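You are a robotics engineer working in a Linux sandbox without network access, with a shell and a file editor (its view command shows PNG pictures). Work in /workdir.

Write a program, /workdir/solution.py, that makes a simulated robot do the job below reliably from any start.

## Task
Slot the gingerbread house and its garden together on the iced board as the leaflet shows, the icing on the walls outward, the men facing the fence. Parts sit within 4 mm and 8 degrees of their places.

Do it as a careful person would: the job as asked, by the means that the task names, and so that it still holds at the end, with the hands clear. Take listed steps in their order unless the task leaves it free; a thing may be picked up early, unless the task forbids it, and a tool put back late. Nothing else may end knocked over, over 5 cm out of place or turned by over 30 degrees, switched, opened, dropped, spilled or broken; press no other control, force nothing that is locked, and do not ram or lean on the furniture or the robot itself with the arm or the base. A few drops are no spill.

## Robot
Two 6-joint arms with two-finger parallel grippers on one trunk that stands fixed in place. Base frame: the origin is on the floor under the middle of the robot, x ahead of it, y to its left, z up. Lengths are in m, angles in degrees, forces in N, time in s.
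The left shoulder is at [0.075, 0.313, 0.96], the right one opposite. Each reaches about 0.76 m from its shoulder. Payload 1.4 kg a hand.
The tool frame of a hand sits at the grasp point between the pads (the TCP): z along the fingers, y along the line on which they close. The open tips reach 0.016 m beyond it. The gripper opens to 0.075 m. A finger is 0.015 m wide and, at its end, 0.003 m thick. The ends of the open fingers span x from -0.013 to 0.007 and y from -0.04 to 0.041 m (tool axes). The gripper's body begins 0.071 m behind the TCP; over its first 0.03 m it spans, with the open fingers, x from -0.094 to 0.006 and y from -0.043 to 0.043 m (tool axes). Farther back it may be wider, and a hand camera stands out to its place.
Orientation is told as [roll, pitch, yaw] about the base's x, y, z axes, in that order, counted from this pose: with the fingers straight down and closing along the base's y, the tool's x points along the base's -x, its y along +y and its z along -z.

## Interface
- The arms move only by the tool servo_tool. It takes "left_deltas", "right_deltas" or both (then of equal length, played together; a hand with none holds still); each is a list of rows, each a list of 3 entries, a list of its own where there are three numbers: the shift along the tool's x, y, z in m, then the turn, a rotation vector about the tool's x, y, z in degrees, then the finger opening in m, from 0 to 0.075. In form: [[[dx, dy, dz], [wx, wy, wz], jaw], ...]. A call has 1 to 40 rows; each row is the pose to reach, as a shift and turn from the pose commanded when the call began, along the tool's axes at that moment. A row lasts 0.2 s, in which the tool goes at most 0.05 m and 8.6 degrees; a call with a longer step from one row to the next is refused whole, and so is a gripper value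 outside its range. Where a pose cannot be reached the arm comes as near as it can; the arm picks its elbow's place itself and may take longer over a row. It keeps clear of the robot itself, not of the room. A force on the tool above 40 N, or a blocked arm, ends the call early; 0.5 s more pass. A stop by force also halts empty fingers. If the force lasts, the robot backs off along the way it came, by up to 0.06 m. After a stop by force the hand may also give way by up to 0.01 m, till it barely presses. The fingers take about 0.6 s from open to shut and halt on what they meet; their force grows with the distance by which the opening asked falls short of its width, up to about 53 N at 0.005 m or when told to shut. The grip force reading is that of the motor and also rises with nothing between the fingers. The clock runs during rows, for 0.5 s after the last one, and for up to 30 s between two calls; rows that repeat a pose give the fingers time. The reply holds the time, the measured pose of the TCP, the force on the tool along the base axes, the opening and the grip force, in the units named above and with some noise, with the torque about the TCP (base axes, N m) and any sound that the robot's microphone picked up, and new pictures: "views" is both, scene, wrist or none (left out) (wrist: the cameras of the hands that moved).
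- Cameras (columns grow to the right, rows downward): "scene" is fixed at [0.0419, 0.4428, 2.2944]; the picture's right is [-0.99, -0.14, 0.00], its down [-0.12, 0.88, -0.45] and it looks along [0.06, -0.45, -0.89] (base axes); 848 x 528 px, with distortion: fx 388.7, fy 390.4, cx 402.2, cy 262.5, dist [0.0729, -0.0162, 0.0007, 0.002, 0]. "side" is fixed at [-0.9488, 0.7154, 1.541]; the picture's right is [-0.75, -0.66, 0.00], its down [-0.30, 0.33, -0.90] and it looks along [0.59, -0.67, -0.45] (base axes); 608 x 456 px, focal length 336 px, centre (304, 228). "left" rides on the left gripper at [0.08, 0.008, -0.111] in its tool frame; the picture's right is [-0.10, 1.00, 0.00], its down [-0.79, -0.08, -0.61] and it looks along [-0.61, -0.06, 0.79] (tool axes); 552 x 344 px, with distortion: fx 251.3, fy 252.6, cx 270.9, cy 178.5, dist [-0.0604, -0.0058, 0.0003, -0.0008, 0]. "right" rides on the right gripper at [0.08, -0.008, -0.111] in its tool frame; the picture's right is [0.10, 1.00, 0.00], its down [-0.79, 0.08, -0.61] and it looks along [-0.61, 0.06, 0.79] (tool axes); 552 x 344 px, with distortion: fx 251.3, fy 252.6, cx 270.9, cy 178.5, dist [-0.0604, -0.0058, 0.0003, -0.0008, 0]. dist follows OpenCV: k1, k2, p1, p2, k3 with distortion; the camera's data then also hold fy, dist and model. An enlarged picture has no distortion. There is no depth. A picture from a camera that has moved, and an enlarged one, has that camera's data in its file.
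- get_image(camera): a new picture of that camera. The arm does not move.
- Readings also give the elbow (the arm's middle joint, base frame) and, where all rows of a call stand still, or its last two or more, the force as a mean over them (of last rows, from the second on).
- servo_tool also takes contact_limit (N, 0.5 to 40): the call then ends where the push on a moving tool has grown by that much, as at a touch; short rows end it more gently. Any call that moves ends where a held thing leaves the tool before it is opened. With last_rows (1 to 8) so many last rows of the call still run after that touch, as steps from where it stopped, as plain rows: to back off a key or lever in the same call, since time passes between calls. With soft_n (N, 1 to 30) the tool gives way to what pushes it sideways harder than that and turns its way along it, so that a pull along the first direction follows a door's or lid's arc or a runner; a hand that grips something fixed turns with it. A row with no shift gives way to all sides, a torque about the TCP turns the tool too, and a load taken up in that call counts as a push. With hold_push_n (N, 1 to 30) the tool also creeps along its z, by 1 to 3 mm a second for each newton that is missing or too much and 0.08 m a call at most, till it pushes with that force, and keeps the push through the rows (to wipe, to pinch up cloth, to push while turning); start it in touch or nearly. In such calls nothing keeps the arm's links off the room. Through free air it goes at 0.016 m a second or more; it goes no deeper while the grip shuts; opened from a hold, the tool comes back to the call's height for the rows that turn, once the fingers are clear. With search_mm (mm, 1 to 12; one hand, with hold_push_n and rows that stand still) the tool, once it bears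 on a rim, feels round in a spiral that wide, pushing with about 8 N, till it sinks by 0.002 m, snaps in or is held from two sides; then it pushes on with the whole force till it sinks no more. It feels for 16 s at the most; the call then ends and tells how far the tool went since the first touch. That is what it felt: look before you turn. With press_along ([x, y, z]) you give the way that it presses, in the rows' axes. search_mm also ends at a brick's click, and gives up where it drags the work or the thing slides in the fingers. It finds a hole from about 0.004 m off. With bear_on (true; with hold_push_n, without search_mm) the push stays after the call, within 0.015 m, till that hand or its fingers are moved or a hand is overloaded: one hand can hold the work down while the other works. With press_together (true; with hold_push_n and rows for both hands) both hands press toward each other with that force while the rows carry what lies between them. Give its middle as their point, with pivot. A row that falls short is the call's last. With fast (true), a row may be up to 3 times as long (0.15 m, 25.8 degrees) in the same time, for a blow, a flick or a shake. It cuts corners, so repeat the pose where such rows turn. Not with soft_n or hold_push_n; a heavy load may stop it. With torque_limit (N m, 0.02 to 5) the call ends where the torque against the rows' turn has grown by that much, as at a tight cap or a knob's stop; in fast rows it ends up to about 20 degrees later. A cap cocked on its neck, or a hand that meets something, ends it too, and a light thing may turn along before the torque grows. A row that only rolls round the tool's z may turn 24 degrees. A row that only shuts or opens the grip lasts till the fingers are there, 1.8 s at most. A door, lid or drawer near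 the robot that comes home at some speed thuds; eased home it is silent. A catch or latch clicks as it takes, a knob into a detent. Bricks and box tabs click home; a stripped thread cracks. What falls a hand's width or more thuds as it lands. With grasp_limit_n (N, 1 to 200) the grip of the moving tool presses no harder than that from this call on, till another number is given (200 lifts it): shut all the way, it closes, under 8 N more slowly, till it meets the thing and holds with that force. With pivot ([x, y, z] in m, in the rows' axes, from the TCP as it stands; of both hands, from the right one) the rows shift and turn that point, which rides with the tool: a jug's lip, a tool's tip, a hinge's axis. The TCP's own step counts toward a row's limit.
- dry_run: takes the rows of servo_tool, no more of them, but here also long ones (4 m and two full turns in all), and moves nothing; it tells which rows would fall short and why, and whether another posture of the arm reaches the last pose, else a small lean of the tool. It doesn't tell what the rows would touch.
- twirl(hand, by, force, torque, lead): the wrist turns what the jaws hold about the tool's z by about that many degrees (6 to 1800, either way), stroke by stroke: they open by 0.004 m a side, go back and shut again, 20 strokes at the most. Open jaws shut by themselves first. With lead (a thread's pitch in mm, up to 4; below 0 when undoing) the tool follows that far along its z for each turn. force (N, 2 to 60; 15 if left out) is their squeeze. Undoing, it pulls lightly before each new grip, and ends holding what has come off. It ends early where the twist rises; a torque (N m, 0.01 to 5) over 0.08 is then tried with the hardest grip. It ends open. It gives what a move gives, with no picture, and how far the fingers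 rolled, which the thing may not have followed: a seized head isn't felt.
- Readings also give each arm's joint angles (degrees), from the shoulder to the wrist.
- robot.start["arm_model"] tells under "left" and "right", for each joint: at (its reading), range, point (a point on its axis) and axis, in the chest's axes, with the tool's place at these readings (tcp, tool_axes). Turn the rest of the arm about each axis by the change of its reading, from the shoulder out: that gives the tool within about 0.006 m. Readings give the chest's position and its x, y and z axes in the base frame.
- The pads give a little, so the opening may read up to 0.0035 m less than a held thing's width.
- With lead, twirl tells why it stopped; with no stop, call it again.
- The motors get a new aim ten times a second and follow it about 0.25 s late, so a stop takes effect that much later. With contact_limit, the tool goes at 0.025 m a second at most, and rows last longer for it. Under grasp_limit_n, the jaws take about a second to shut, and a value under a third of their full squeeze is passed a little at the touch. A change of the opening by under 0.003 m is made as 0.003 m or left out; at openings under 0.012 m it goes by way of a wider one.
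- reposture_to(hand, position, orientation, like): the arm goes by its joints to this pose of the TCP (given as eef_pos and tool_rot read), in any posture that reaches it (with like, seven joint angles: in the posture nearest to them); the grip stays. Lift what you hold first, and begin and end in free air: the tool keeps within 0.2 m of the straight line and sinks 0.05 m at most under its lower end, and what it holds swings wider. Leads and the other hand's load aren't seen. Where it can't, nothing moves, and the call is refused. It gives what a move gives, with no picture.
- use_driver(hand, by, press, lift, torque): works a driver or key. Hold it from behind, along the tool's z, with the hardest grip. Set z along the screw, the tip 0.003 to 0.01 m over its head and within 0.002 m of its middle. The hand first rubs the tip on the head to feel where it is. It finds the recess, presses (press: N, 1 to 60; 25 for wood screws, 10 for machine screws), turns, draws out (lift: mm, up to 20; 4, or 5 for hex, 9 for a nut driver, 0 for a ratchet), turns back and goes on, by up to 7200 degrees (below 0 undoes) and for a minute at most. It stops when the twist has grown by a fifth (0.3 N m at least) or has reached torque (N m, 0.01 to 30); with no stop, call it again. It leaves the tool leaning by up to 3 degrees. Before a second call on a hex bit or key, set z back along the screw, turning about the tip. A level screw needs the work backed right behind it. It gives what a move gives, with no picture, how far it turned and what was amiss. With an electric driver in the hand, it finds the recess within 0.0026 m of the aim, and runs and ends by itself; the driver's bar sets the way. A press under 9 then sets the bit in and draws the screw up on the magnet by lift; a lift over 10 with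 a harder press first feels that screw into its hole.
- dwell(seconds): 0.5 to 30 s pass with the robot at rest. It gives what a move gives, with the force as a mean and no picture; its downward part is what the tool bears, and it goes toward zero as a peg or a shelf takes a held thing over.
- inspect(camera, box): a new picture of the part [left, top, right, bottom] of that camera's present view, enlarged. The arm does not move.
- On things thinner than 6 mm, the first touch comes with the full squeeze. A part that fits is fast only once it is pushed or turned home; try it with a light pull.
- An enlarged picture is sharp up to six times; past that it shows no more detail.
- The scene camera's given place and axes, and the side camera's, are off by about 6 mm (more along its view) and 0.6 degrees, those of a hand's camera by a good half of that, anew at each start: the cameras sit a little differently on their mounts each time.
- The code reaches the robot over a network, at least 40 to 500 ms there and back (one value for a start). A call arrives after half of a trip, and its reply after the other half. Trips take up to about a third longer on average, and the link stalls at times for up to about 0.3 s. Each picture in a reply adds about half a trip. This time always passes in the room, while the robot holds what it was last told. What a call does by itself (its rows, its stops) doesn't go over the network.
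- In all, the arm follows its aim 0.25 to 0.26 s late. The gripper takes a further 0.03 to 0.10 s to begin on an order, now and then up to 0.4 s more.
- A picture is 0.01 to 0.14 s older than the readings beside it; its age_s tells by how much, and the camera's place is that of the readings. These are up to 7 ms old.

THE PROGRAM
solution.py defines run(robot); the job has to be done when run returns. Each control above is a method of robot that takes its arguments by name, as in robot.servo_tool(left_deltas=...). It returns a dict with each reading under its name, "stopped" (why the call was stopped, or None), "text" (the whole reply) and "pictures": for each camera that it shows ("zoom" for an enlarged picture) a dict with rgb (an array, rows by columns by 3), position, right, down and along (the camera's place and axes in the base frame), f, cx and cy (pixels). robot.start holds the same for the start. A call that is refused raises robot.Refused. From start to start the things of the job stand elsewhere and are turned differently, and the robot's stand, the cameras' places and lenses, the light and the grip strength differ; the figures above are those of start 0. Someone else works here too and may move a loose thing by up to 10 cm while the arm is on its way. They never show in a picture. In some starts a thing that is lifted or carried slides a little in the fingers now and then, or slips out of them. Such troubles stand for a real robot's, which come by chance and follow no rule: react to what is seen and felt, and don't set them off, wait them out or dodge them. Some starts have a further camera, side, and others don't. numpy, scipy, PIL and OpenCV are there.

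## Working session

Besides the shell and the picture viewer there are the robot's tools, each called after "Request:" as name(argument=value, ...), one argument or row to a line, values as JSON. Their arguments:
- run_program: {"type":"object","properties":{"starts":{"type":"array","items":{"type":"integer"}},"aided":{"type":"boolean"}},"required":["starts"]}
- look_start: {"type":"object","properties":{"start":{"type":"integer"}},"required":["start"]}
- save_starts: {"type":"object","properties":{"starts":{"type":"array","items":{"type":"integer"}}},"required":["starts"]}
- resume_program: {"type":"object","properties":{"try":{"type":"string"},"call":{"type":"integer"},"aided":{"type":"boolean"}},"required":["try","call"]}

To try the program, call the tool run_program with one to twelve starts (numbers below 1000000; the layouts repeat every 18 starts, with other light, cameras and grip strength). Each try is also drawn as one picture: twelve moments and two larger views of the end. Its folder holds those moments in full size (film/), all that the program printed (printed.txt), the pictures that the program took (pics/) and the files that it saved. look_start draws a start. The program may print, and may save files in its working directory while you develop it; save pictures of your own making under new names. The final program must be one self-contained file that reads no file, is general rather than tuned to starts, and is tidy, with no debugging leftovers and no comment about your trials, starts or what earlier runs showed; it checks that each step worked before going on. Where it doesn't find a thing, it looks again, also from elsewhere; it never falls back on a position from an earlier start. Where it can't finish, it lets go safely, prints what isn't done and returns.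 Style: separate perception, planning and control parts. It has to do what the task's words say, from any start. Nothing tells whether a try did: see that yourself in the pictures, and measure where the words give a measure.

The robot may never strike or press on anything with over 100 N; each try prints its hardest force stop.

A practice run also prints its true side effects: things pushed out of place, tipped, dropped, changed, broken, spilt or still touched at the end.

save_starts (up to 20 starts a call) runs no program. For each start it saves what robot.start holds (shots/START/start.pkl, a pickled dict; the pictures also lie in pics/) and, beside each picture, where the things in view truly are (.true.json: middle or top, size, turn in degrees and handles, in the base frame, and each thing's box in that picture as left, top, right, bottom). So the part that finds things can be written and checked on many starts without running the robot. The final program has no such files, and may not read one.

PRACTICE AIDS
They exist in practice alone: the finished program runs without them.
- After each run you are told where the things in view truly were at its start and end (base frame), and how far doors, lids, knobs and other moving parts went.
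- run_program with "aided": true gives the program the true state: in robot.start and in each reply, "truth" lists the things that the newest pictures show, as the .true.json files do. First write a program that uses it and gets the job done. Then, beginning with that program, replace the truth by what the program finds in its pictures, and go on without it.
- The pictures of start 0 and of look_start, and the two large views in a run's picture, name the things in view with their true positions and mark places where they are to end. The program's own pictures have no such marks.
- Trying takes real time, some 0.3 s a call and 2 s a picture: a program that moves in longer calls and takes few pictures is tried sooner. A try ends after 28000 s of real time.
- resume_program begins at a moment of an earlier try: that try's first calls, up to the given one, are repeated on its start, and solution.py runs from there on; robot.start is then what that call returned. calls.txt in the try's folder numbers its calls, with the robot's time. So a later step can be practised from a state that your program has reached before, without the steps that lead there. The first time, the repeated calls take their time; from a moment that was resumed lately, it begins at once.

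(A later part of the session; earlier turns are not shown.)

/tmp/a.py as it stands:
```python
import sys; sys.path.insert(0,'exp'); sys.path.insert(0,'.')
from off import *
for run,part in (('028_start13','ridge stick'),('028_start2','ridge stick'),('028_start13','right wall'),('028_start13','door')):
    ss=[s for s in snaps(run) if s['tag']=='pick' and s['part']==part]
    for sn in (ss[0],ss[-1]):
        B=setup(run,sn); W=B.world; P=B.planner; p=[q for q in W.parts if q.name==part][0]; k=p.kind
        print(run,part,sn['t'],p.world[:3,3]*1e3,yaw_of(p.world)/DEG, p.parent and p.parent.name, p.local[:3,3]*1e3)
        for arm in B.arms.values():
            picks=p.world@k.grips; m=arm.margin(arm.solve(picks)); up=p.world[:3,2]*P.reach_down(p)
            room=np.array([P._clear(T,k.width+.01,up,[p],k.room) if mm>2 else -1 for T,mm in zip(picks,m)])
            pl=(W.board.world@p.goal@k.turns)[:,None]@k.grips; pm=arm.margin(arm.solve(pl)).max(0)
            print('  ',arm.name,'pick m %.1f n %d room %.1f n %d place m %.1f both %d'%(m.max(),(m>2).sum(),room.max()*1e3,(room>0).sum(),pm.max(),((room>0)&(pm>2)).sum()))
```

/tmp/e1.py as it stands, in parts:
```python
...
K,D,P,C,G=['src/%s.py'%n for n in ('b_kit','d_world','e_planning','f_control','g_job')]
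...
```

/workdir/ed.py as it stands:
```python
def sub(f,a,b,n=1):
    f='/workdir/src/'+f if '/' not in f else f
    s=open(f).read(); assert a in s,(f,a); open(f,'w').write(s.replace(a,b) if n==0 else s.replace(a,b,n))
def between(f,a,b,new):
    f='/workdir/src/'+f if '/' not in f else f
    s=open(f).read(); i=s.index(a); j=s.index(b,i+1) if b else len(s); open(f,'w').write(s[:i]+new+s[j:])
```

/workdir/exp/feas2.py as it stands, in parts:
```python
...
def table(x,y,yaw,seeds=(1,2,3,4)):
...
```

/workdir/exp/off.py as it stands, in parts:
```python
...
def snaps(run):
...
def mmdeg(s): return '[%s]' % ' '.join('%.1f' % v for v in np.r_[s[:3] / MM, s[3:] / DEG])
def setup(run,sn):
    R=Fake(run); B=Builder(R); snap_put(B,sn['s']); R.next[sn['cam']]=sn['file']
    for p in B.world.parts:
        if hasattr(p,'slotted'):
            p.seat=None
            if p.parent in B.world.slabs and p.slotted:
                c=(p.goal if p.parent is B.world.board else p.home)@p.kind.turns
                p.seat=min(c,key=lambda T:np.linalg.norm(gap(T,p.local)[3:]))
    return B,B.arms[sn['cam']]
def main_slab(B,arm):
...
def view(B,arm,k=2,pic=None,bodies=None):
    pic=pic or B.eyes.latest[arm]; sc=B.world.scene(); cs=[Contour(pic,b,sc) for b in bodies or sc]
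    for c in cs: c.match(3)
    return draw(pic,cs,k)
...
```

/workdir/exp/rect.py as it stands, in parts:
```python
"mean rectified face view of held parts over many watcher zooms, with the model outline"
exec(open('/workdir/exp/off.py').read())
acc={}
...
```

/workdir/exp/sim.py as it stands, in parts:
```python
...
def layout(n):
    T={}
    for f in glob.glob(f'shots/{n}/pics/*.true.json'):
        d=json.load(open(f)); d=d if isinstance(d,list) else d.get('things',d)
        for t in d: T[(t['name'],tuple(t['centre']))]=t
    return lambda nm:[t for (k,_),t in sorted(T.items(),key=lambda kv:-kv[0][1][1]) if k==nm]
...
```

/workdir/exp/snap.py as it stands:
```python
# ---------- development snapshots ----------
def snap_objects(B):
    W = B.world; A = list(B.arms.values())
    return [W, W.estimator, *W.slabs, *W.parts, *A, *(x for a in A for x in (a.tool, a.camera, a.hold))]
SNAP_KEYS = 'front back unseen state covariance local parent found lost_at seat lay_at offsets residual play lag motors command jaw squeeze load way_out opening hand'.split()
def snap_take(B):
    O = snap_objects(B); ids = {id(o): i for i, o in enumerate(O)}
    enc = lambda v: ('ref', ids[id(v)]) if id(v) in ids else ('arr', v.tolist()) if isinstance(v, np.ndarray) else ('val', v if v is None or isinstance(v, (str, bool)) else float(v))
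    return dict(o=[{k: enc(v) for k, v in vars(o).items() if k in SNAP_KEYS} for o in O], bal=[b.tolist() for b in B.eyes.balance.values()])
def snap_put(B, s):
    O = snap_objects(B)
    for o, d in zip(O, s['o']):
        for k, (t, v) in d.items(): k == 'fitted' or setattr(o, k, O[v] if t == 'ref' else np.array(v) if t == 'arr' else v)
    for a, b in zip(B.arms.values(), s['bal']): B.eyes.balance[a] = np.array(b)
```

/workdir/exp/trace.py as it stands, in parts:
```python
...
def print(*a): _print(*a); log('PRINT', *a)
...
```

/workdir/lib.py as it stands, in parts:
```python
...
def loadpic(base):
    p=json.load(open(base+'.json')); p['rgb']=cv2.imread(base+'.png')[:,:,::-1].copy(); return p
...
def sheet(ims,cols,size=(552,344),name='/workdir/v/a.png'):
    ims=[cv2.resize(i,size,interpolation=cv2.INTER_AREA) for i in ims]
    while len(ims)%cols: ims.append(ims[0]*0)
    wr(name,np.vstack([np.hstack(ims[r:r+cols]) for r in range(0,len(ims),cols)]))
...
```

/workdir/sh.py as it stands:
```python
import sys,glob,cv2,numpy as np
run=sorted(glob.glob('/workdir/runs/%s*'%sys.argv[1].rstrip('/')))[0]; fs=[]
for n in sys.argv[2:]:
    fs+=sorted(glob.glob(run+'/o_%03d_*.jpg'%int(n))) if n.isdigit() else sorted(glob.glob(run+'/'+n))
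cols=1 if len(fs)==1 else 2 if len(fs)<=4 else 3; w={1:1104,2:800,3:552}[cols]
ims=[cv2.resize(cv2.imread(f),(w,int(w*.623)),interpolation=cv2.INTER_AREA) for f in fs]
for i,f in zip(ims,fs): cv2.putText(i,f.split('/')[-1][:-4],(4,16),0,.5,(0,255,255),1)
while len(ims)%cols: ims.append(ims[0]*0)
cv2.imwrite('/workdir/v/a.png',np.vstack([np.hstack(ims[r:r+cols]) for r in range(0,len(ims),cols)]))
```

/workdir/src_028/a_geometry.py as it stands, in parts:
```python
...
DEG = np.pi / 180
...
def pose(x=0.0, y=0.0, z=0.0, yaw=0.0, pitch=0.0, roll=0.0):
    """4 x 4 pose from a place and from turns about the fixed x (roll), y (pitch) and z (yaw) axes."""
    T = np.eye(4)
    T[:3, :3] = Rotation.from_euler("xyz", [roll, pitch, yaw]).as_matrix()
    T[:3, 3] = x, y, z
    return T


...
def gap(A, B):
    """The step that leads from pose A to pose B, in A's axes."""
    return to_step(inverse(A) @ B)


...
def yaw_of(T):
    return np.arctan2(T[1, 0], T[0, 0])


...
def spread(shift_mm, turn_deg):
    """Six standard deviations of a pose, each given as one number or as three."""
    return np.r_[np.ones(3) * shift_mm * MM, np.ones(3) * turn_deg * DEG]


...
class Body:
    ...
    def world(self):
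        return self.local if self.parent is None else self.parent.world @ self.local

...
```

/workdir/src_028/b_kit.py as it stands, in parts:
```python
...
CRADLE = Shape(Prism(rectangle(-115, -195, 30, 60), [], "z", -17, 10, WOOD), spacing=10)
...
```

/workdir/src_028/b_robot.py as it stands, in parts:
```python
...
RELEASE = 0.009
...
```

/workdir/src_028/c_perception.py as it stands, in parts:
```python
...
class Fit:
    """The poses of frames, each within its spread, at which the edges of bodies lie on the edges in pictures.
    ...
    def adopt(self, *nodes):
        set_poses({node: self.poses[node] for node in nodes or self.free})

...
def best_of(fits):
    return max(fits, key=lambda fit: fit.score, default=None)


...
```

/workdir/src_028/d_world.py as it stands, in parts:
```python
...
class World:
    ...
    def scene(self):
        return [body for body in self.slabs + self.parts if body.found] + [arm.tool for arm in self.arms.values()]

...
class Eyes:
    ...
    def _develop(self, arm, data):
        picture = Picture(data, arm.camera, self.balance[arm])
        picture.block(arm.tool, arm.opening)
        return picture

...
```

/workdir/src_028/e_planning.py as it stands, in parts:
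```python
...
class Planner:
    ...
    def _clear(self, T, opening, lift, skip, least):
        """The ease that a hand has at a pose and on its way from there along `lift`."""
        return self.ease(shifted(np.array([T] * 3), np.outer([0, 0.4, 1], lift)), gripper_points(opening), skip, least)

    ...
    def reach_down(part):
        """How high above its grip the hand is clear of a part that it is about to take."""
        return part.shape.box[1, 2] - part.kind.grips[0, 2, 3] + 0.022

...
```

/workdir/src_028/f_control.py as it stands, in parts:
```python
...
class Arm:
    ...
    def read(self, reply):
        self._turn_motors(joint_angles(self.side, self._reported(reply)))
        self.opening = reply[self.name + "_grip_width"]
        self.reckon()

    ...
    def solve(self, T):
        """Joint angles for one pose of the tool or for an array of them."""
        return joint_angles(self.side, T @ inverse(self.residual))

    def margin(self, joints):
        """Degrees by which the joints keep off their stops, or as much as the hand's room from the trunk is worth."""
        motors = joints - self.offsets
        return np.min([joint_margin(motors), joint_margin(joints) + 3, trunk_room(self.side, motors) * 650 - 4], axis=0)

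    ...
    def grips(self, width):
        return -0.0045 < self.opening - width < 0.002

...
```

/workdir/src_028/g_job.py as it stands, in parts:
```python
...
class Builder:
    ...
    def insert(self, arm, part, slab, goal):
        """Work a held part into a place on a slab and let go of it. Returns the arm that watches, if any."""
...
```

```bash
cd /workdir && python - <<'E'
from ed import *
sub('exp/off.py',"""R.next[sn['cam']]=sn['file']
    for p in B.world.parts:
        if hasattr(p,'slotted'):
            p.seat=None
            if p.parent in B.world.slabs and p.slotted:
                c=(p.goal if p.parent is B.world.board else p.home)@p.kind.turns
                p.seat=min(c,key=lambda T:np.linalg.norm(gap(T,p.local)[3:]))
    return B,B.arms[sn['cam']]""","""R.next[sn.get('cam')]=sn.get('file')
    return B,B.arms.get(sn.get('cam'))""")
E
sed -i "s/snaps(run)/snaps('runs\/'+run)/; s/B=setup(run,sn);/B=setup(run,sn)[0];/" /tmp/a.py; python /tmp/a.py
```

```text
028_start13 ridge stick 47.5 [ 438.1612 -377.8328  765.6634] 33.55712339165341 right rack [-111.5007 -178.8651    6.1496]
   left pick m -9.2 n 0 room -1000.0 n 0 place m 13.4 both 0
   right pick m 49.2 n 62 room 2.6 n 5 place m 38.7 both 5
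028_start13 ridge stick 1093.3 [ 327.9659 -378.3376  761.4845] 33.551869346671246 right rack [-111.5007 -178.8651    6.1496]
   left pick m -11.6 n 0 room -1000.0 n 0 place m 25.2 both 0
   right pick m 47.5 n 70 room 3.6 n 19 place m 49.4 both 14
028_start2 ridge stick 811.9 [212.8079 -65.9563 747.5409] 50.173251281347675 None [212.8079 -65.9563 747.5409]
   left pick m 20.7 n 14 room -0.4 n 0 place m 45.3 both 0
   right pick m 17.9 n 16 room -0.4 n 0 place m 41.3 both 0
028_start2 ridge stick 811.9 [212.8079 -65.9563 747.5409] 50.173251281347675 None [212.8079 -65.9563 747.5409]
   left pick m 20.7 n 14 room -0.4 n 0 place m 45.3 both 0
   right pick m 17.9 n 16 room -0.4 n 0 place m 41.3 both 0
028_start13 right wall 450.7 [ 440.7256 -495.9591  744.2086] -93.52354252502353 right rack [  0. -60. -12.]
   left pick m -10.4 n 0 room -1000.0 n 0 place m -10.4 both 0
   right pick m 38.7 n 102 room 9.8 n 82 place m 49.7 both 40
028_start13 right wall 450.7 [ 440.7256 -495.9591  744.2086] -93.52354252502353 right rack [  0. -60. -12.]
   left pick m -10.4 n 0 room -1000.0 n 0 place m -10.4 both 0
   right pick m 38.7 n 102 room 9.8 n 82 place m 49.7 both 40
028_start13 door 450.7 [385.1256 145.2276 744.2086] -92.05462152575736 left rack [  70. -115.  -12.]
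   left pick m 46.8 n 182 room 9.8 n 165 place m -10.4 both 0
   right pick m 35.7 n 39 room 9.8 n 34 place m 43.8 both 26
028_start13 door 450.7 [385.1256 145.2276 744.2086] -92.05462152575736 left rack [  70. -115.  -12.]
   left pick m 46.8 n 182 room 9.8 n 165 place m -10.4 both 0
   right pick m 35.7 n 39 room 9.8 n 34 place m 43.8 both 26
```

```bash
cd /workdir && cat exp/feas2.py | head -30; python - <<'E'
import sys; sys.path.insert(0,'exp'); sys.argv=['x']
exec(open('exp/sim.py').read().split("if __name__")[0])
for n in range(18):
    g=layout(n); a,b,c=(g(k)[0] for k in('door gable','window gable','iced cake board'))
    print(n,a['centre'][:2],b['centre'][:2],round(b['yaw']),c['centre'][:2],round(c['yaw']))
E
```

```text
import sys; sys.argv=sys.argv[:1]+['x']; exec(open('/workdir/exp/sim.py').read().split("if __name__")[0])
def table(x,y,yaw,seeds=(1,2,3,4)):
    out={}
    for seed in seeds:
        B=setup(14,seed); B.survey(); W=B.world; P=B.planner; W.board.local=pose(x,y,W.board.local[2,3],yaw*DEG)
        for p in W.parts: p.found=False
        for p in W.parts:
            k=p.kind; goals=W.board.world@p.goal@k.turns[:1 if p.shape is POST else 99]; rise=goals[0,:3,2]*k.rise; places=(goals[:,None]@k.grips).reshape(-1,4,4)
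            for arm in B.arms.values():
                m=np.minimum(arm.margin(arm.solve(places)),arm.margin(arm.solve(shifted(places,rise)))); lean=np.tile(np.arccos(np.minimum(-k.grips[:,2,2],1))/DEG,len(goals))
                s=np.minimum(m,16)-0.12*lean; best=-20
                for i in np.argsort(-s):
                    if s[i]<best or m[i]<2: continue
                    r=P._clear(places[i],k.width+RELEASE,rise,[p],k.room)
                    if r>0: best=max(best,s[i]-1200*max(.005-r,0))
                out.setdefault((p.name,arm.name==p.hand),[]).append(best)
            p.parent,p.local,p.seat,p.found=W.board,p.goal,p.goal,True
    names=[p.name for p in W.parts]
    print(x,y,yaw); 
    for own in (True,False): print('  own  ' if own else '  other',' '.join('%4.0f'%min(out[n,own]) for n in names))
    return names
for a in ((.345,-.025,-72),(.365,-.025,-72),(.385,-.025,-72),(.365,-.025,-80),(.365,-.06,-72),(.365,0.01,-72)): n=table(*a)
print(n)
0 [0.564, 0.375] [0.561, -0.329] -94 [0.447, 0.038] -87
1 [0.514, 0.325] [0.512, -0.389] -89 [0.384, -0.027] -88
2 [0.464, 0.375] [0.444, -0.312] -80 [0.404, 0.038] -85
3 [0.514, 0.325] [0.51, -0.367] -88 [0.433, -0.01] -93
4 [0.514, 0.375] [0.474, -0.327] -92 [0.428, 0.06] 180
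5 [0.514, 0.325] [0.514, -0.368] -91 [0.444, -0.012] -85
6 [0.614, 0.275] [0.595, -0.415] -91 [0.484, -0.084] 12
7 [0.514, 0.325] [0.486, -0.367] -85 [0.456, -0.011] -89
8 [0.614, 0.375] [0.58, -0.326] -94 [0.541, 0.041] -86
9 [0.514, 0.325] [0.499, -0.366] -89 [0.396, -0.035] -172
10 [0.464, 0.375] [0.467, -0.3] -87 [0.332, 0.061] 180
11 [0.564, 0.325] [0.563, -0.355] -91 [0.463, -0.032] -179
12 [0.464, 0.325] [0.442, -0.391] -104 [0.328, -0.015] -178
13 [0.614, 0.225] [0.619, -0.468] -90 [0.493, -0.126] -16
14 [0.464, 0.325] [0.464, -0.365] -90 [0.376, -0.021] -82
15 [0.464, 0.375] [0.455, -0.319] -91 [0.343, 0.038] -14
16 [0.514, 0.425] [0.513, -0.262] -89 [0.443, 0.089] -87
17 [0.564, 0.325] [0.574, -0.35] -87 [0.503, -0.016] -90
```

```bash
cd /workdir && sed -i '/^for a in/,$d' exp/feas2.py && cat >> exp/feas2.py <<'E'
for a in eval(os.environ['A']): n=table(*a)
print(n)
E
(A="((.368,-.13,-72),(.368,-.10,-72),(.345,-.10,-72),(.345,-.13,-72))" python exp/feas2.py > /tmp/o1 &  A="((.368,-.08,-72),(.368,.05,-72),(.368,-.10,-85),(.368,-.10,-60))" python exp/feas2.py > /tmp/o2; wait; cat /tmp/o1 /tmp/o2)
```

```text
0.368 -0.13 -72
  own     12   16   -2    9    1   16   16   15   12   13   12   16   11   14   14   16
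  other   16   12    9  -20  -20   14  -20    7   15   11   16  -20    7    6   15   13
0.368 -0.1 -72
  own     13   16    6    9   12   16   16   15   12   11   12   16   13   16   15   16
  other   16   12    9  -20  -20   14  -20    8   15   13   16  -20    7    9   15   14
0.345 -0.1 -72
  own     14   16    7    9   12   16   16   15   12   13   11   16  -20   15   11   15
  other   16   13    9  -20  -20   14  -20   10   15   14   13  -20  -20    9    8   14
0.345 -0.13 -72
  own     13   16    2    9    4   16   16   15   12   13   11   16  -20   12   10   15
  other   16   12    9  -20  -20   14  -20    9   15   13   13  -20  -20    5    8   13
['door gable', 'window gable', 'left wall', 'right wall', 'door', 'left roof', 'right roof', 'ridge stick', 'short tree', 'tall tree', 'left man', 'right man', 'left fence', 'right fence', 'left post', 'right post']
0.368 -0.08 -72
  own     14   16    7    9   14   16   16   13   12   11   12   16   13   16   16   16
  other   16   12    9  -20  -20   13  -20   10   14   14   16  -20    5   10   15   14
0.368 0.05 -72
  own     16   10    9    7    7   16   16   12   12   -1   12   15   14   16   16   15
  other   14   15    7    9  -20   -2    4   14  -20   14   14    7   -1   16   15   16
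0.368 -0.1 -85
  own     13   15    7    9    2   16   16   15   12   11   12   16   15   16   16   16
  other   16   11    9  -20  -20   12  -20    8   12   11   16  -20   13   11   16   14
0.368 -0.1 -60
  own     13   16    2    9  -20   16   15   15   12   13    9   16    8   16   15   16
  other   16   13    9  -20  -20   14  -20   11   15   14   13  -20    8    8   15   13
['door gable', 'window gable', 'left wall', 'right wall', 'door', 'left roof', 'right roof', 'ridge stick', 'short tree', 'tall tree', 'left man', 'right man', 'left fence', 'right fence', 'left post', 'right post']
```

```bash
cd /workdir && cat > /tmp/a.py <<'E'
import sys; sys.path.insert(0,'exp'); sys.path.insert(0,'.')
from off import *
np.set_printoptions(precision=1)
run,part='028_start13','ridge stick'
ss=[s for s in snaps('runs/'+run) if s['tag']=='pick' and s['part']==part]
for sn in (ss[0],ss[2]):
    B=setup(run,sn)[0]; W=B.world; P=B.planner; p=[q for q in W.parts if q.name==part][0]; k=p.kind; arm=B.arms['right']
    print(sn['t'],[ (q.name,q.local[:3,3]*1e3,yaw_of(q.local)/DEG) for q in W.parts[6:7]])
    picks=p.world@k.grips; m=arm.margin(arm.solve(picks)); up=p.world[:3,2]*P.reach_down(p)
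    room=np.array([min(P._clear(T,k.width+w,up,[p],k.room) for w in (0,.01)) for T in picks])
    G=(W.board.world@p.goal if sn is not ss[0] else W.racks['right'].world@p.home)@k.turns
    for i in np.flatnonzero((m>2)&(room>0)):
        pl=G@k.grips[i]; pm=arm.margin(arm.solve(pl)); j=pm.argmax()
        print(k.grips[i][:3,3]*1e3,'lean %.0f'%(np.arcsin(k.grips[i][2,0])/DEG),'m %.0f room %.1f'%(m[i],room[i]*1e3),'pm',pm[[0,5]],'room %.1f'%(P._clear(pl[j],k.width+RELEASE,G[0,:3,2]*k.rise,[p],k.room)*1e3))
E
python /tmp/a.py; python sh.py 028_start13 12
```

```text
47.5 [('right roof', array([  51. , -207. ,    0.2]), np.float64(166.1796071914517))]
587.8 [('right roof', array([34.8, 39.9, 85.1]), np.float64(0.346683051052678))]
```

View /workdir/v/a.png

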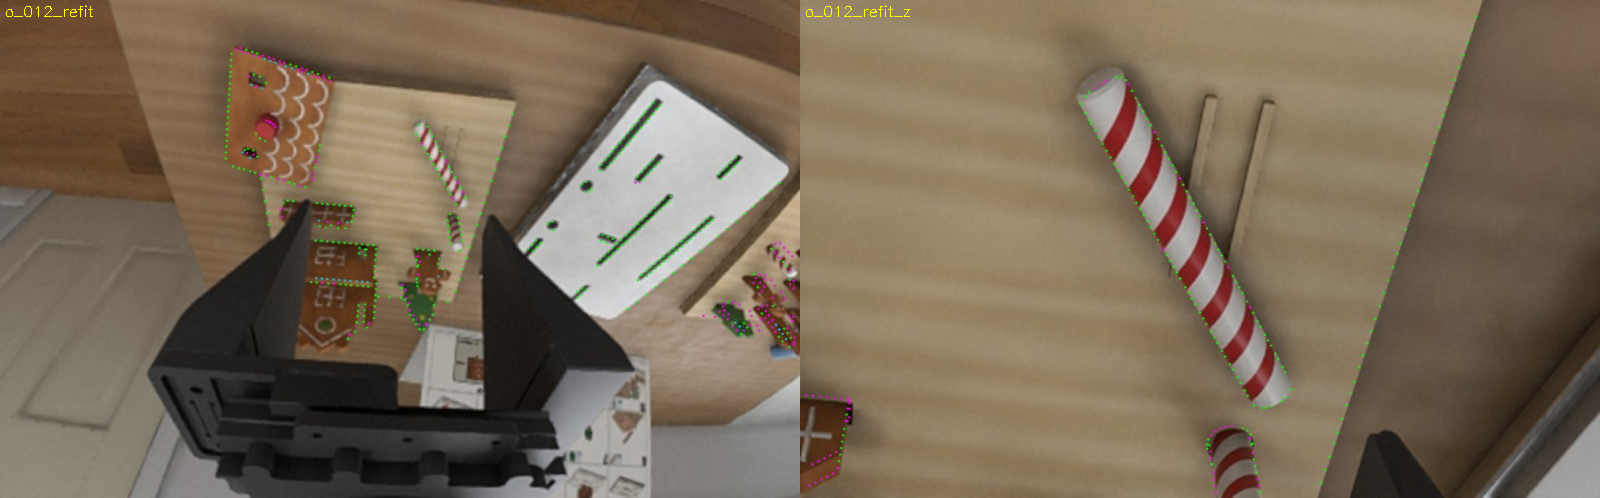

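```bash
cd /workdir && grep -n "" runs/028_start7/log.txt | awk '/> carry left man/{p=1} /> carry left fence/{p=0} p' | grep -v " line \|choose_view\|allow_for\|  push" | cut -d: -f2- | cut -c1-150; grep -B8 -A3 "PRINT door gable" runs/028_start5/log.txt | cut -c1-150
```

```text
  791  > carry left man board
  791   > grasp left left man board
  791    choose_grip left left man score 11.2 lean -25 open 31 
  803    track left left rack True 0.93 0.498 0.333 -89.1 res [1.5 -0.1 -0.5 0.0 0.1 0.3] 
  803    refit_seated left left man True 0.90 [-0.0 0.2 0.0 0.2 -0.0 -0.1]  
  813     set_jaw  5.6 
  814    pinch  5.2 
  814   > insert left left man board
  825     track right board True 0.89 0.361 -0.024 -71.4 res [0.5 0.0 -0.2 0.1 -0.1 0.0] 
  825     track left board True 0.85 0.361 -0.024 -71.4 res [0.3 -0.9 -0.2 -0.1 -0.3 -0.2] 
  825    align left right left man board True 0.69 hold [0.3 -0.2 -1.9 0.1 0.3 -0.5]  #64 #65 (0.8s)
  835     track left board True 0.89 0.361 -0.023 -71.4 res [1.6 -0.2 0.1 -0.3 0.1 0.0] 
  835    align left left man board True 0.50 hold [0.4 -0.3 -1.9 -0.1 0.3 -0.5]  #66  
  835    > work_home 
  844     enter  True corner [-2.5 -3.   4.3] aim [0. 0.] 
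  845    work_home  True 
  846    set_straight  [1.0 -0.0 -0.5 0.1 0.1 -0.0] 
  848    set_jaw  16.4 
  851  carry left man board done (2.3s)
  851  > verify left man
  856   track left board True 0.89 0.361 -0.023 -71.4 res [0.6 0.2 -0.6 0.0 -0.1 0.3] 
  856   examine left left man 0.37 [0.0 0.0 0.0 0.0 0.0 0.0] sits #67 
  863   track left board True 0.86 0.361 -0.023 -71.4 res [0.8 0.6 0.1 -0.2 0.1 0.1] 
  863   examine left left man 0.32 [0.0 0.0 0.0 0.0 0.0 0.0] sits #68 
  863  PRINT left man: it is not in its place
  863  > carry left man board
  871   track left board True 0.91 0.360 -0.023 -71.4 res [-0.7 -0.0 1.1 -0.1 -0.3 0.1] 
  871    refit_loose left left man True 0.25,0.07,0.42,0.07,0.07,0.44,0.77>0.77 0.347 0.015 -70.4 z0.771 tilt 89 #69 
  871   find_loose left left man True  0.347 0.015 -70.4 z0.771 #70 (4.1s)
  871   > grasp left left man board
  871  PRINT left man: no grip reaches it
  871  > carry left man board
  871   > grasp left left man board
  871  PRINT left man: no grip reaches it
  871  > carry left man board
  871   > grasp left left man board
  871  PRINT left man: no grip reaches it
  871  > carry right man board
  871   > grasp right right man board
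  871    choose_grip right right man score 15.5 lean 0 open 31 
  884    track right right rack True 0.91 0.481 -0.362 -84.2 res [0.1 0.0 -0.5 0.1 -0.0 0.1] 
  884    refit_seated right right man True 0.81 [0.0 -0.0 0.0 -0.1 0.0 -0.0]  
  894     set_jaw  5.6 
  896    pinch  5.2 
  896   > insert right right man board
  906     track left board True 0.85 0.360 -0.023 -71.4 res [0.5 -1.5 0.2 -0.4 -0.1 0.1] 
  906     track right board True 0.89 0.360 -0.023 -71.4 res [0.5 -0.4 -0.2 0.1 0.0 -0.2] 
  906    align right left right man board True 0.75 hold [0.6 -0.0 -1.3 -0.9 -0.2 0.8]  #71 #72 (0.8s)
  916     track right board True 0.88 0.360 -0.023 -71.4 res [1.1 1.5 -0.6 -0.0 -0.0 -0.1] 
  916    align right right man board True -1.00 hold [0.6 -0.0 -1.3 -0.9 -0.2 0.8]  #73  
  916    > work_home 
  925     enter  True corner [-1.  -1.5  3.7] aim [0. 0.] 
  926    work_home  True 
  926    set_straight  [-0.4 0.4 -0.0 -0.2 0.1 0.1] 
  928    set_jaw  16.4 
  931  carry right man board done (2.0s)
  931  > verify right man
  936   track right board True 0.88 0.360 -0.023 -71.4 res [0.4 -1.0 0.2 0.2 0.1 -0.1] 
  936   examine right right man 0.60 [0.4 0.3 5.0 -0.1 -0.6 0.1] OFF #74 
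  941   track right board True 0.84 0.360 -0.023 -71.4 res [0.2 -0.6 0.0 0.0 0.1 -0.0] 
  941   examine right right man 0.44 [5.2 -0.5 4.7 0.9 7.7 0.6] OFF #75 
  941  PRINT right man: it is not down in its place
  941  > carry right man board
  941   > grasp right right man board
  941    choose_grip right right man score 16.0 lean 0 open 31 
  948    track right board True 0.85 0.360 -0.023 -71.4 res [0.6 0.7 -0.8 0.0 -0.1 0.1] 
  948    refit_seated right right man False 0.37 [0.8 0.2 5.0 -0.1 -0.6 0.1] #76 
  953    track right board True 0.87 0.360 -0.023 -71.4 res [-0.3 0.3 0.4 0.0 0.1 -0.2] 
  953    examine right right man 0.63 [0.1 1.0 3.5 -0.9 -0.3 0.1] OFF #77 
  958    track right board True 0.87 0.360 -0.024 -71.5 res [0.5 -0.7 0.5 0.0 0.1 -0.1] 
  958    examine right right man 0.62 [1.4 1.6 2.2 -1.8 1.1 -0.1] OFF #78 
  965    track right board True 0.86 0.360 -0.024 -71.5 res [0.4 0.6 -0.5 -0.0 -0.1 0.1] 
  970  PRINT right man: the fingers have met something
  972  > carry right man board
  972   > grasp right right man board
  972    choose_grip right right man score 16.0 lean 0 open 31 
  973    track right board True 0.86 0.360 -0.024 -71.5 res [0.4 0.4 -0.4 0.1 -0.1 0.0] 
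  973    refit_seated right right man False 0.35 [0.3 0.4 3.5 -0.9 -0.3 0.1] #79 
  979    track right board True 0.84 0.360 -0.024 -71.5 res [0.2 -0.1 -0.1 0.1 0.1 -0.1] 
  979    examine right right man 0.64 [1.4 2.2 2.0 -2.4 1.0 0.4] OFF #80 
  983    track right board True 0.81 0.360 -0.024 -71.5 res [0.8 -0.9 0.5 0.2 0.1 0.1] 
  983    examine right right man 0.61 [0.4 0.7 2.6 -0.9 -0.2 -0.2] sits #81 
  989    track right board True 0.87 0.360 -0.024 -71.5 res [0.7 1.0 -0.4 0.1 -0.0 0.1] 
  999     set_jaw  5.6 
 1001    pinch  4.7 
 1001   > insert right right man board
 1011     track left board True 0.86 0.360 -0.024 -71.5 res [0.7 -2.4 -0.1 -0.5 -0.1 0.1] 
 1011     track right board True 0.89 0.360 -0.024 -71.5 res [0.5 0.2 -0.3 0.0 -0.1 -0.1] 
 1011    align right left right man board True 0.71 hold [0.3 0.1 0.4 -1.0 0.7 0.9]  #82 #83 (0.8s)
 1022     track right board True 0.92 0.360 -0.024 -71.5 res [0.1 1.1 -0.4 0.1 -0.3 0.0] 
 1022    align right right man board True 0.39 hold [0.4 0.2 0.4 -1.0 0.7 0.9]  #84  
 1022    > work_home 
 1030     enter  True corner [ 1.  -1.5  4.2] aim [0. 0.] 
 1032    work_home  True 
 1032    set_straight  [-0.2 -0.3 0.0 0.2 -0.0 0.2] 
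 1034    set_jaw  15.7 
 1036  carry right man board done (4.6s)
 1036  > verify right man
 1041   track right board True 0.90 0.360 -0.024 -71.5 res [-0.5 0.3 -0.2 0.2 -0.1 0.0] 
 1041   examine right right man 0.74 [0.5 -0.5 0.8 1.0 0.3 0.4] sits #85 
  211  carry door gable board done (1.5s)
  211  > verify door gable
  211   choose_view left  
  216   track left board True 0.84 0.363 -0.021 -71.9 res [1.0 0.9 -0.8 0.0 0.2 0.0] 
  216   examine left door gable 0.41 [0.1 3.3 0.2 -4.2 0.6 1.3] OFF #20 
  216   choose_view left  
  226   track left board True 0.91 0.363 -0.022 -71.9 res [1.7 0.6 2.4 -0.2 -0.5 -0.1] 
  226   examine left door gable 0.52 [-0.4 9.1 -0.8 -8.0 0.2 0.2] OFF #21 
  226  PRINT door gable: it is not down in its place
  226  > carry door gable board
  226   > grasp left door gable board
  226    choose_grip left door gable score 13.9 lean -15 open 31 
```

```bash
cd /workdir && python - <<'E'
import cv2,glob,numpy as np
ims=[]
for r,n in (('7',67),('7',68),('7',69),('7',74),('7',75),('7',85),('5',20),('5',21)):
    f=glob.glob(f'runs/028_start{r}/o_{n:03d}_*_z.jpg')[0]; im=cv2.imread(f); im=cv2.resize(im,(736,458),interpolation=cv2.INTER_AREA)[:,138:598]
    cv2.putText(im,f'{r}:{n}',(4,16),0,.6,(0,255,255)); ims.append(im)
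cv2.imwrite('v/a.png',np.vstack([np.hstack(ims[:4]),np.hstack(ims[4:])]))
E
```

```text
(no output)
```

View /workdir/v/a.png

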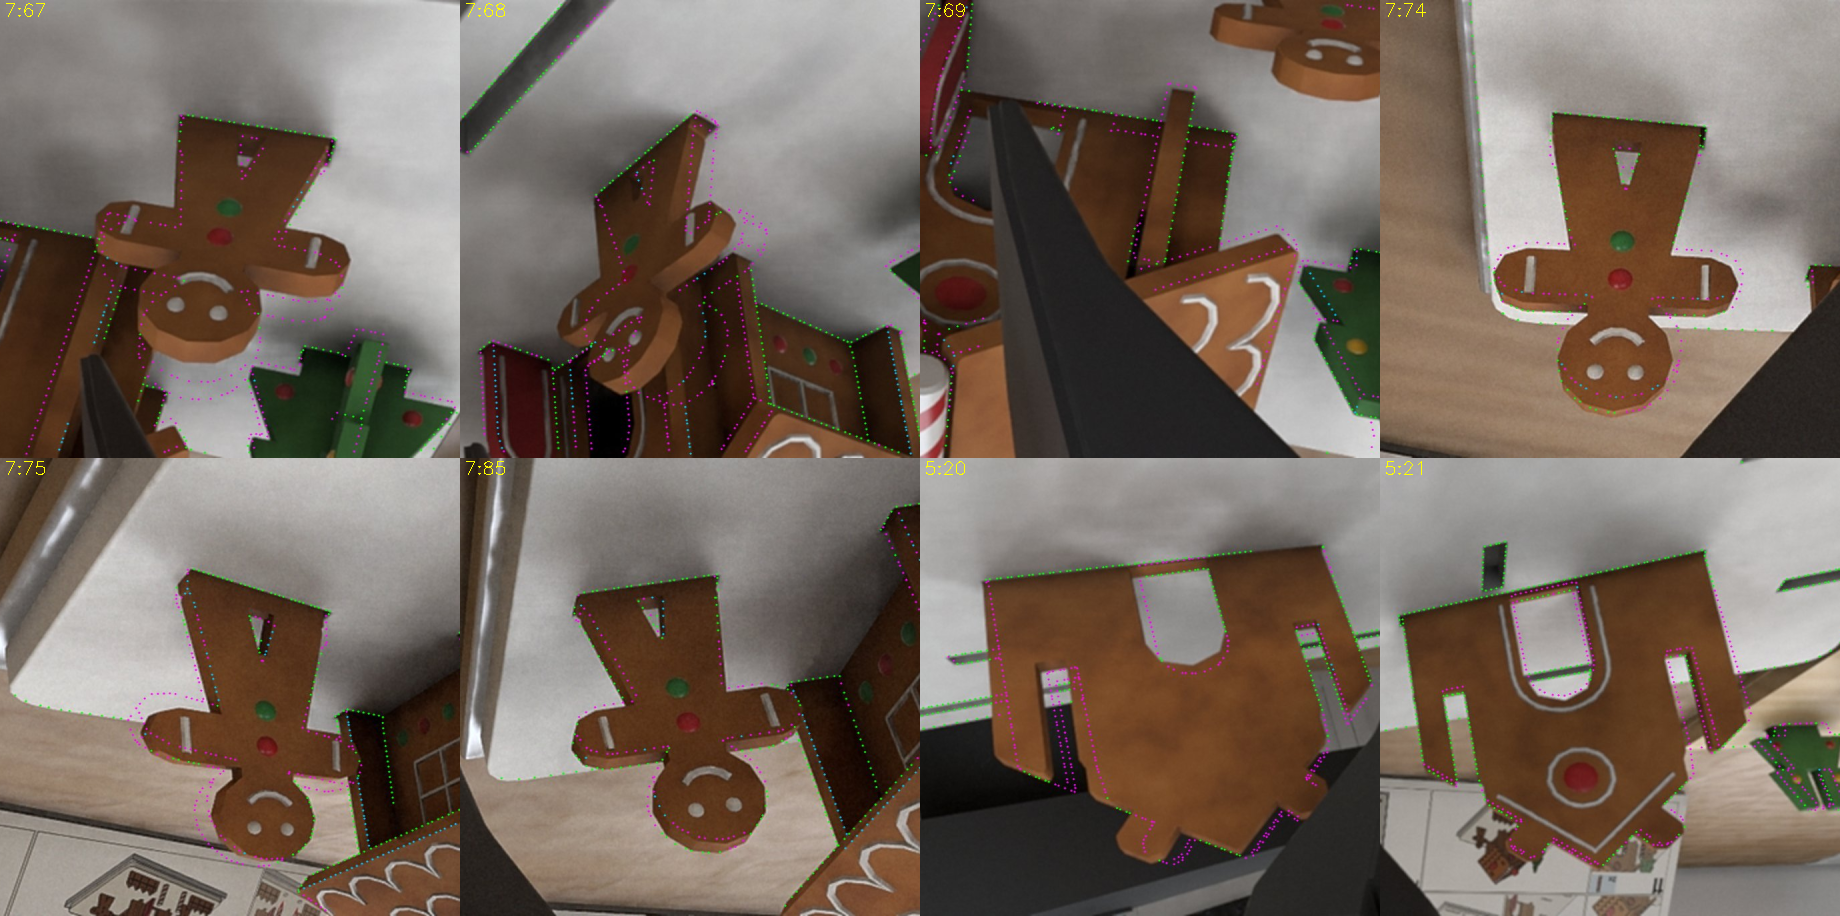

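```bash
cd /workdir && cat > exp/chk.py <<'E'
"stdin lines: name: bx by yaw | x y pairs (mm) in truth order; prints errors in the board frame after refining the board's pose"
import sys,numpy as np
N='dg wg lw rw door st tt lm rm lf rf lp rp lr rr'.split()
G=np.array([(0,4),(0,76),(-40,40),(40,40),(19,-17),(-108,35),(-108,35),(-70,-45),(108,20),(-88,-90),(88,-90),(-28,-90),(28,-90),(-42.6,40),(42.6,40)],float)
for l in sys.stdin:
    if ':' not in l: continue
    n,v=l.split(':'); v=np.array(v.replace('|',' ').split(),float); b=v[:2]; P=v[3:].reshape(-1,2)
    def err(a): c,s=np.cos(a),np.sin(a); return (P-b)@np.array([[c,-s],[s,c]])-G
    a=min(np.radians(v[2]+np.linspace(-.5,.5,21)),key=lambda a:np.minimum((err(a)**2).sum(1),4).sum()); E=err(a); d=np.hypot(*E.T)
    print(n,'max %.1f'%d.max(),' '.join('%s(%.1f,%.1f)'%(k,*e) for k,e,x in zip(N,E,d) if x>1.9))
E
python exp/chk.py <<'E'
2: 365 21 -72 369 23 437 44 392 71 416 -5 355 -1 366 134 366 134 301 74 416 -76 253 78 307 -90 271 20 288 -33 390 75 415 -8
5: 363 -21 -72 367 -20 435 3 389 31 415 -47 353 -44 362 92 362 94 298 32 415 -118 249 34 305 -133 268 -23 286 -76 388 32 416 -49
7: 369 -28 -72 373 -26 441 -5 395 24 420 -54 358 -50 370 86 370 87 298 23 419 -125 256 29 310 -139 274 -28 291 -82 395 26 419 -57
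11: 375 -21 -72 379 -19 447 3 401 29 426 -46 364 -44 374 92 374 92 311 32 428 -117 263 34 316 -132 280 -22 298 -76 401 33 427 -48
16: 368 45 -73 372 46 441 67 396 95 419 18 358 22 371 158 372 158 306 99 419 -54 258 103 309 -66 274 45 291 -8 395 98 419 15
E
cat runs/028_*/log.txt | awk '/> grasp/{p=$5" "$6} / pinch /{a[p]=a[p]" "$3} END{for(k in a)print k":"a[k]}' | sort
```

```text
2 max 1.3 
5 max 1.6 
7 max 7.4 lm(0.0,-7.4)
11 max 1.6 
16 max 2.3 rf(1.5,1.7)
door board: 5.3 5.3 5.1 5.8 4.9
door gable: 5.3 6.1 5.7 5.1 5.3 5.4 5.3 5.2
left fence: 4.9 6.1 5.3 4.3 5.6 4.9
left man: 5.3 5.8 5.5 5.4 5.6 5.2
left post: 11.0 11.2 11.0 11.1 11.2 11.0
left roof: 19.8 19.5 19.8 19.4 19.5 19.4
left wall: 5.3 4.6 6.4 5.7 5.4 6.5 5.2
ridge stick: 11.0 5.3 5.3 64.2 11.0 11.0 5.8 6.1 64.0 11.2 10.8 5.9 64.0 11.0 11.4 64.0 10.9 11.2 63.9 11.2
right fence: 4.6 5.4 5.9 5.1 5.6 5.2
right man: 5.3 5.8 5.7 5.7 5.4 5.2 4.7
right post: 11.0 46.7 46.7 10.9 11.0 64.0 10.8 11.1 11.2
right roof: 19.8 19.5 19.8 19.7 19.6 19.6
right wall: 5.3 6.4 5.4 6.5 5.6
short tree: 5.3 5.4 5.5 5.4 5.0 5.2
tall tree: 5.3 5.8 5.5 5.4 5.6 5.8
window gable: 5.3 4.9 6.1 6.2 5.1 5.1 5.4 5.9
```

```bash
cd /workdir && cat > /tmp/a.py <<'E'
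import sys; sys.path.insert(0,'exp'); sys.path.insert(0,'.')
from off import *
ims=[]
for run,n,name in (('7',66,'left man'),('7',67,'left man'),('7',73,'right man'),('7',74,'right man'),('5',19,'door gable'),('5',20,'door gable')):
    run='runs/028_start'+run; ss=[s for s in snaps(run) if s['tag']=='pic']; i=[k for k,s in enumerate(ss) if s['n']==n and s['zoom']][0]
    B,arm=setup(run,ss[i]); p=[q for q in B.world.parts if q.name==name][0]
    pics=[B.eyes._develop(arm,loadpic(ss[k]['file'])) for k in (i-1,i)]; out=[]
    for r in (-13,-9,-5,0,5,9,13):
        T=p.seat@pose(z=.006)@pose(roll=r*DEG)@pose(z=-.006)
        f=Fit(pics,[p],{p:spread(np.array([1,1,1]),np.array([3,1,1]))},B.world.scene(),{p:T},{p:T},(5,3,2,2)); out.append(f)
    f=best_of(out); f.adopt(); print(name,'%.2f'%f.score,mmdeg(gap(p.seat,p.local)),' '.join('%.2f'%x.score for x in out))
    ims.append(view(B,arm,1,pics[1],[p]))
sheet(ims,3)
E
python /tmp/a.py
```

```text
left man 0.62 [0.4 1.9 0.8 10.3 0.4 0.1] 0.37 0.30 0.29 0.33 0.52 0.62 0.61
left man 0.68 [0.8 1.1 1.1 11.4 0.6 0.1] 0.14 0.19 0.23 0.14 0.22 0.58 0.68
right man 0.78 [0.2 -1.1 0.4 -15.4 0.1 -0.0] 0.78 0.50 0.54 0.23 0.24 0.21 0.18
right man 0.61 [0.0 -1.2 0.8 -13.6 -0.4 0.3] 0.61 0.50 0.34 0.18 0.23 0.16 0.23
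door gable 0.78 [-1.4 -1.6 0.9 -11.2 -0.1 0.6] 0.73 0.77 0.78 0.37 0.30 0.19 0.18
door gable 0.74 [-0.5 -0.3 0.3 -11.8 -0.1 -0.2] 0.73 0.74 0.73 0.43 0.30 0.26 0.18
```

```bash
cd /workdir
f(){ grep -n "" runs/028_start$1/log.txt | awk "/> insert [a-z]* $2/{p=1} /> verify $2/{p=0} p" | grep -v " line \|choose_view\|allow_for\|track\|enter\|> " | cut -d: -f2- | cut -c1-130 | sed 's/  */ /g' | head -$3; }; f 2 "right roof" 44; echo; f 7 "left fence" 16; echo; f 11 "left man" 16
```

```text
 640 align right left right roof board True 0.75 hold [-0.7 0.5 0.9 -0.5 0.3 -0.0] [0.0 0.3 -0.0 -0.4 -0.1 -0.3] [-0.0 0.1 0.0
 652 align right right roof board True 0.71 hold [-0.6 0.6 0.9 -0.7 0.3 -0.1] [-0.0 -0.0 0.0 -0.1 -0.1 0.0] [0.1 -0.4 0.0 -3.1
 656 push [3.3 -2.5 12.6 -0.2 -0.9 0.1] 
 659 push [1.0 -2.2 10.4 0.4 -0.0 -0.0] 
 661 push [-0.9 0.7 10.6 0.7 0.3 0.0] 
 662 push [-0.4 -2.3 9.3 0.2 0.3 0.2] 
 666 push [2.4 -0.7 8.9 0.0 -0.2 -0.1] 
 667 push [1.4 1.7 7.9 0.5 0.2 -0.2] 
 668 push [3.3 -1.2 6.0 0.1 -0.1 -0.4] 
 671 push [0.1 -5.2 11.5 -0.2 -0.0 -0.2] 
 673 push [0.8 -5.1 8.0 0.0 -0.1 -0.5] 
 674 push [-0.7 -1.1 8.3 0.4 0.4 -0.1] 
 675 push [0.7 -4.0 6.7 0.1 0.4 -0.0] 
 679 push [1.7 -3.5 8.4 -0.2 -0.2 0.0] 
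 681 push [0.3 -0.6 8.3 0.3 0.3 -0.1] 
 682 push [1.4 -0.7 6.9 0.4 0.3 -0.2] 
 687 push [0.8 -0.2 8.3 -0.1 -0.1 -0.1] 
 688 push [-0.0 2.7 7.6 0.5 0.5 -0.5] 
 690 push [0.2 0.4 7.3 0.1 0.5 -0.2] 
 693 push [0.1 -6.0 8.9 -0.1 -0.1 -0.2] 
 694 push [-0.0 -2.6 7.8 0.7 0.2 -0.3] 
 695 push [0.2 -6.4 7.1 -0.1 0.3 0.0] 
 695 work_home False 
 695 PRINT right roof: it does not go in
 708 align right left right roof board True 0.74 hold [-2.5 0.7 -0.7 -1.2 13.4 4.0] [-0.0 -0.0 0.0 0.1 -0.0 0.0] [0.0 0.1 -0.1
 720 align right right roof board True 0.67 hold [-2.5 0.8 -0.7 -1.4 13.5 3.8] [-0.2 0.0 0.1 -0.3 -0.2 -0.1] [0.0 -0.4 0.0 -3.
 723 push [1.4 -3.4 15.5 0.1 -0.6 -0.1] 
 725 push [1.0 -4.1 9.7 -0.1 -0.5 -0.3] 
 726 push [-0.1 -1.5 8.7 0.5 0.0 -0.0] 
 728 push [-0.7 -3.4 8.3 0.2 0.4 0.3] 
 730 push [2.5 -2.6 8.7 -0.0 -0.2 -0.4] 
 731 push [0.1 -0.5 8.1 0.2 0.6 -0.6] 
 733 push [-0.2 -1.4 7.3 0.2 0.6 -0.1] 
 738 push [0.7 -5.1 9.5 -0.1 -0.1 -0.4] 
 739 push [-0.6 -3.0 8.6 0.4 0.3 -0.4] 
 740 push [-1.3 -5.3 7.9 -0.1 0.6 0.1] 
 745 push [0.2 -4.6 9.2 -0.1 -0.2 -0.1] 
 747 push [-1.5 -1.0 8.5 0.7 0.5 0.1] 
 748 push [-1.9 -2.5 8.3 0.4 0.5 0.2] 
 751 push [-0.5 -0.1 8.6 0.1 0.2 0.0] 
 752 push [-0.6 1.4 8.3 0.5 0.3 0.0] 
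 753 push [-0.7 0.4 7.8 0.2 0.5 0.0] 
 756 push [0.4 -7.7 10.3 -0.3 -0.4 -0.1] 
 757 push [-1.1 -5.6 8.6 0.1 0.4 -0.3] 

 1074 align left right left fence board True 0.76 hold [0.6 1.0 -1.1 -0.4 -0.3 0.4] #86 #87 (1.3s)
 1086 align left left fence board True 0.42 hold [0.7 0.8 -1.1 -0.4 -0.2 0.2] #88 
 1092 push [-2.7 -0.7 10.8 -0.0 0.4 0.0] 
 1093 push [-2.4 -0.4 10.9 -0.0 0.4 -0.2] 
 1095 push [-2.6 -0.5 10.7 -0.1 0.4 -0.1] 
 1102 push [1.6 2.1 12.3 0.9 0.0 0.0] 
 1104 push [2.3 3.0 13.0 0.7 -0.1 -0.1] 
 1105 push [2.6 2.0 13.1 0.6 -0.1 0.4] 
 1110 push [-2.5 -0.6 10.7 -0.0 0.3 -0.1] 
 1112 push [-1.3 -0.2 8.7 0.1 -0.2 -0.1] 
 1113 push [-0.8 -0.5 7.8 0.0 -0.3 -0.1] 
 1113 work_home False 
 1113 PRINT left fence: it does not go in
 1124 align left right left fence board True 0.66 hold [2.2 1.0 -1.6 -0.1 8.0 0.4] #89 #90 (0.8s)
 1133 align left left fence board True 0.45 hold [2.2 1.0 -1.6 -0.2 8.0 0.3] #91 (0.8s)
 1140 push [-0.6 2.3 7.6 0.3 -0.0 -0.3] 

 912 align left right left man board True 0.75 hold [0.7 -0.1 0.7 1.1 0.2 1.4] #66 #67 (0.8s)
 921 align left left man board True 0.72 hold [0.7 -0.1 0.7 1.4 0.2 1.5] #68 
 928 push [-1.7 -0.6 9.5 0.0 -0.2 -0.6] 
 929 push [0.8 0.4 9.8 -0.0 -0.3 -0.2] 
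 930 push [0.4 0.3 9.6 -0.0 -0.2 -0.2] 
 937 push [1.0 -1.2 9.6 0.1 -0.1 -0.5] 
 938 push [0.4 -0.2 9.0 -0.0 -0.0 -0.1] 
 940 push [0.7 -0.2 9.1 -0.0 -0.0 -0.1] 
 946 push [-5.2 -0.6 8.8 0.0 0.3 -0.5] 
 948 push [-5.1 -1.0 8.6 -0.1 0.3 -0.1] 
 949 push [-4.9 -1.0 8.6 -0.1 0.3 -0.1] 
 949 work_home False 
 949 PRINT left man: it does not go in
 959 align left right left man board True 0.78 hold [1.5 0.3 -1.3 1.6 -6.3 0.7] #69 #70 (0.8s)
 969 align left left man board True 0.74 hold [1.5 0.4 -1.3 1.6 -6.3 0.8] #71 
 976 push [9.8 2.2 12.1 1.0 -2.1 -0.7] 
```

```bash
cd /workdir && grep "align.*roof board\|examine.*roof\|examine.*gable" runs/028_start2/log.txt | sed 's/hold \[[^]]*\]//; s/  */ /g' | cut -c1-150; grep -h "align.*right roof board" runs/028_start{5,7,11,13,16}/log.txt | sed 's/hold \[[^]]*\]//; s/  */ /g' | cut -c1-150
```

```text
 205 examine left door gable 0.77 [0.3 -0.1 0.2 -0.1 -0.0 -0.2] sits #21 
 316 examine right window gable 0.70 [-0.5 -0.5 -0.3 0.1 0.1 -0.2] sits #28 
 373 examine right door gable 0.69 [0.3 0.7 0.6 -0.1 -0.3 -0.8] sits #32 
 373 examine right window gable 0.75 [0.4 -4.0 0.2 4.2 0.1 0.1] OFF #33 
 382 examine right window gable 0.88 [0.1 -4.6 0.5 3.8 0.1 -0.5] OFF #34 
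 387 examine right window gable 0.78 [-0.2 -4.8 -0.4 4.4 -0.1 0.9] OFF #35 
 413 examine right window gable 0.87 [-0.2 0.4 0.3 -0.7 0.1 -0.5] sits #36 
 484 examine left door gable 0.82 [-0.2 1.1 0.1 0.5 0.3 -0.4] sits #41 
 484 examine left window gable 0.81 [0.1 -1.1 -0.0 0.7 0.0 -0.6] sits #42 
 579 align left right left roof board True 0.77 [-0.1 0.1 -0.1 -0.6 -0.2 -0.7] [-0.2 -0.1 -0.1 0.3 -0.1 -0.2] #48 #49 (1.0s)
 588 align left left roof board True 0.62 [0.1 0.2 0.0 -0.7 0.0 -0.2] [0.0 -0.1 -0.0 0.0 0.0 -0.1] #50 
 609 examine left left roof 0.97 [0.9 0.8 -0.1 -0.5 -0.4 0.3] sits #51 
 640 align right left right roof board True 0.75 [0.0 0.3 -0.0 -0.4 -0.1 -0.3] [-0.0 0.1 0.0 0.1 -0.0 0.0] #53 #54 (1.0s)
 652 align right right roof board True 0.71 [-0.0 -0.0 0.0 -0.1 -0.1 0.0] [0.1 -0.4 0.0 -3.1 0.1 -0.1] #55 
 708 align right left right roof board True 0.74 [-0.0 -0.0 0.0 0.1 -0.0 0.0] [0.0 0.1 -0.1 -0.3 0.1 0.2] #56 #57 (0.9s)
 720 align right right roof board True 0.67 [-0.2 0.0 0.1 -0.3 -0.2 -0.1] [0.0 -0.4 0.0 -3.8 -0.0 -0.1] #58 
 772 align right left right roof board True 0.73 [-0.4 -0.4 0.2 -3.4 -0.1 0.2] [-0.0 0.1 -0.0 0.8 -0.0 0.2] #59 #60 (0.9s)
 784 align right right roof board True 0.70 [-0.1 -0.4 0.0 -3.0 -0.1 -0.0] [0.0 -0.0 0.0 0.7 0.1 -0.0] #61 
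 812 examine right right roof 0.99 [0.6 -1.5 -0.7 -0.2 0.4 0.1] sits #62 
 699 align right left right roof board True 0.75 [0.4 0.3 -0.1 -2.0 0.3 -0.1] [-0.0 -0.0 0.0 1.5 -0.1 0.1] #55 #56 (1.1s)
 711 align right right roof board True 0.80 [-0.0 -0.6 0.0 -1.8 -0.0 -0.2] [-0.1 -0.2 -0.0 0.9 -0.0 0.2] #57 
 611 align right left right roof board True 0.81 [0.0 0.1 0.0 -1.2 -0.1 0.2] [0.1 0.0 -0.1 -0.2 0.2 0.0] #48 #49 (0.8s)
 620 align right right roof board True 0.73 [0.0 -0.0 -0.0 -0.0 0.0 -0.0] [-0.1 -0.5 0.0 -0.8 -0.1 0.2] #50 
 651 align right left right roof board True 0.86 [-0.1 -0.0 0.2 -1.3 -0.0 -0.2] [-0.1 -0.1 -0.0 3.8 -0.0 0.1] #48 #49 (0.9s)
 540 align right left right roof board True 0.87 [0.1 -0.1 -0.3 -0.3 0.1 0.1] [-0.2 0.1 0.0 0.6 -0.1 0.1] #38 #39 (0.9s)
 552 align right right roof board True 0.82 [0.0 -0.1 -0.0 0.5 0.0 0.1] [0.0 -0.1 0.0 -0.3 0.1 -0.0] #40 
 547 align right left right roof board True 0.68 [0.2 0.3 0.3 -0.1 0.1 -0.1] [-0.1 0.0 0.0 0.1 -0.0 -0.0] #45 #46 (1.0s)
 558 align right right roof board True 0.91 [-0.0 0.0 -0.0 -0.3 -0.0 0.0] [0.0 -0.0 0.0 0.5 0.1 -0.0] #47 
```

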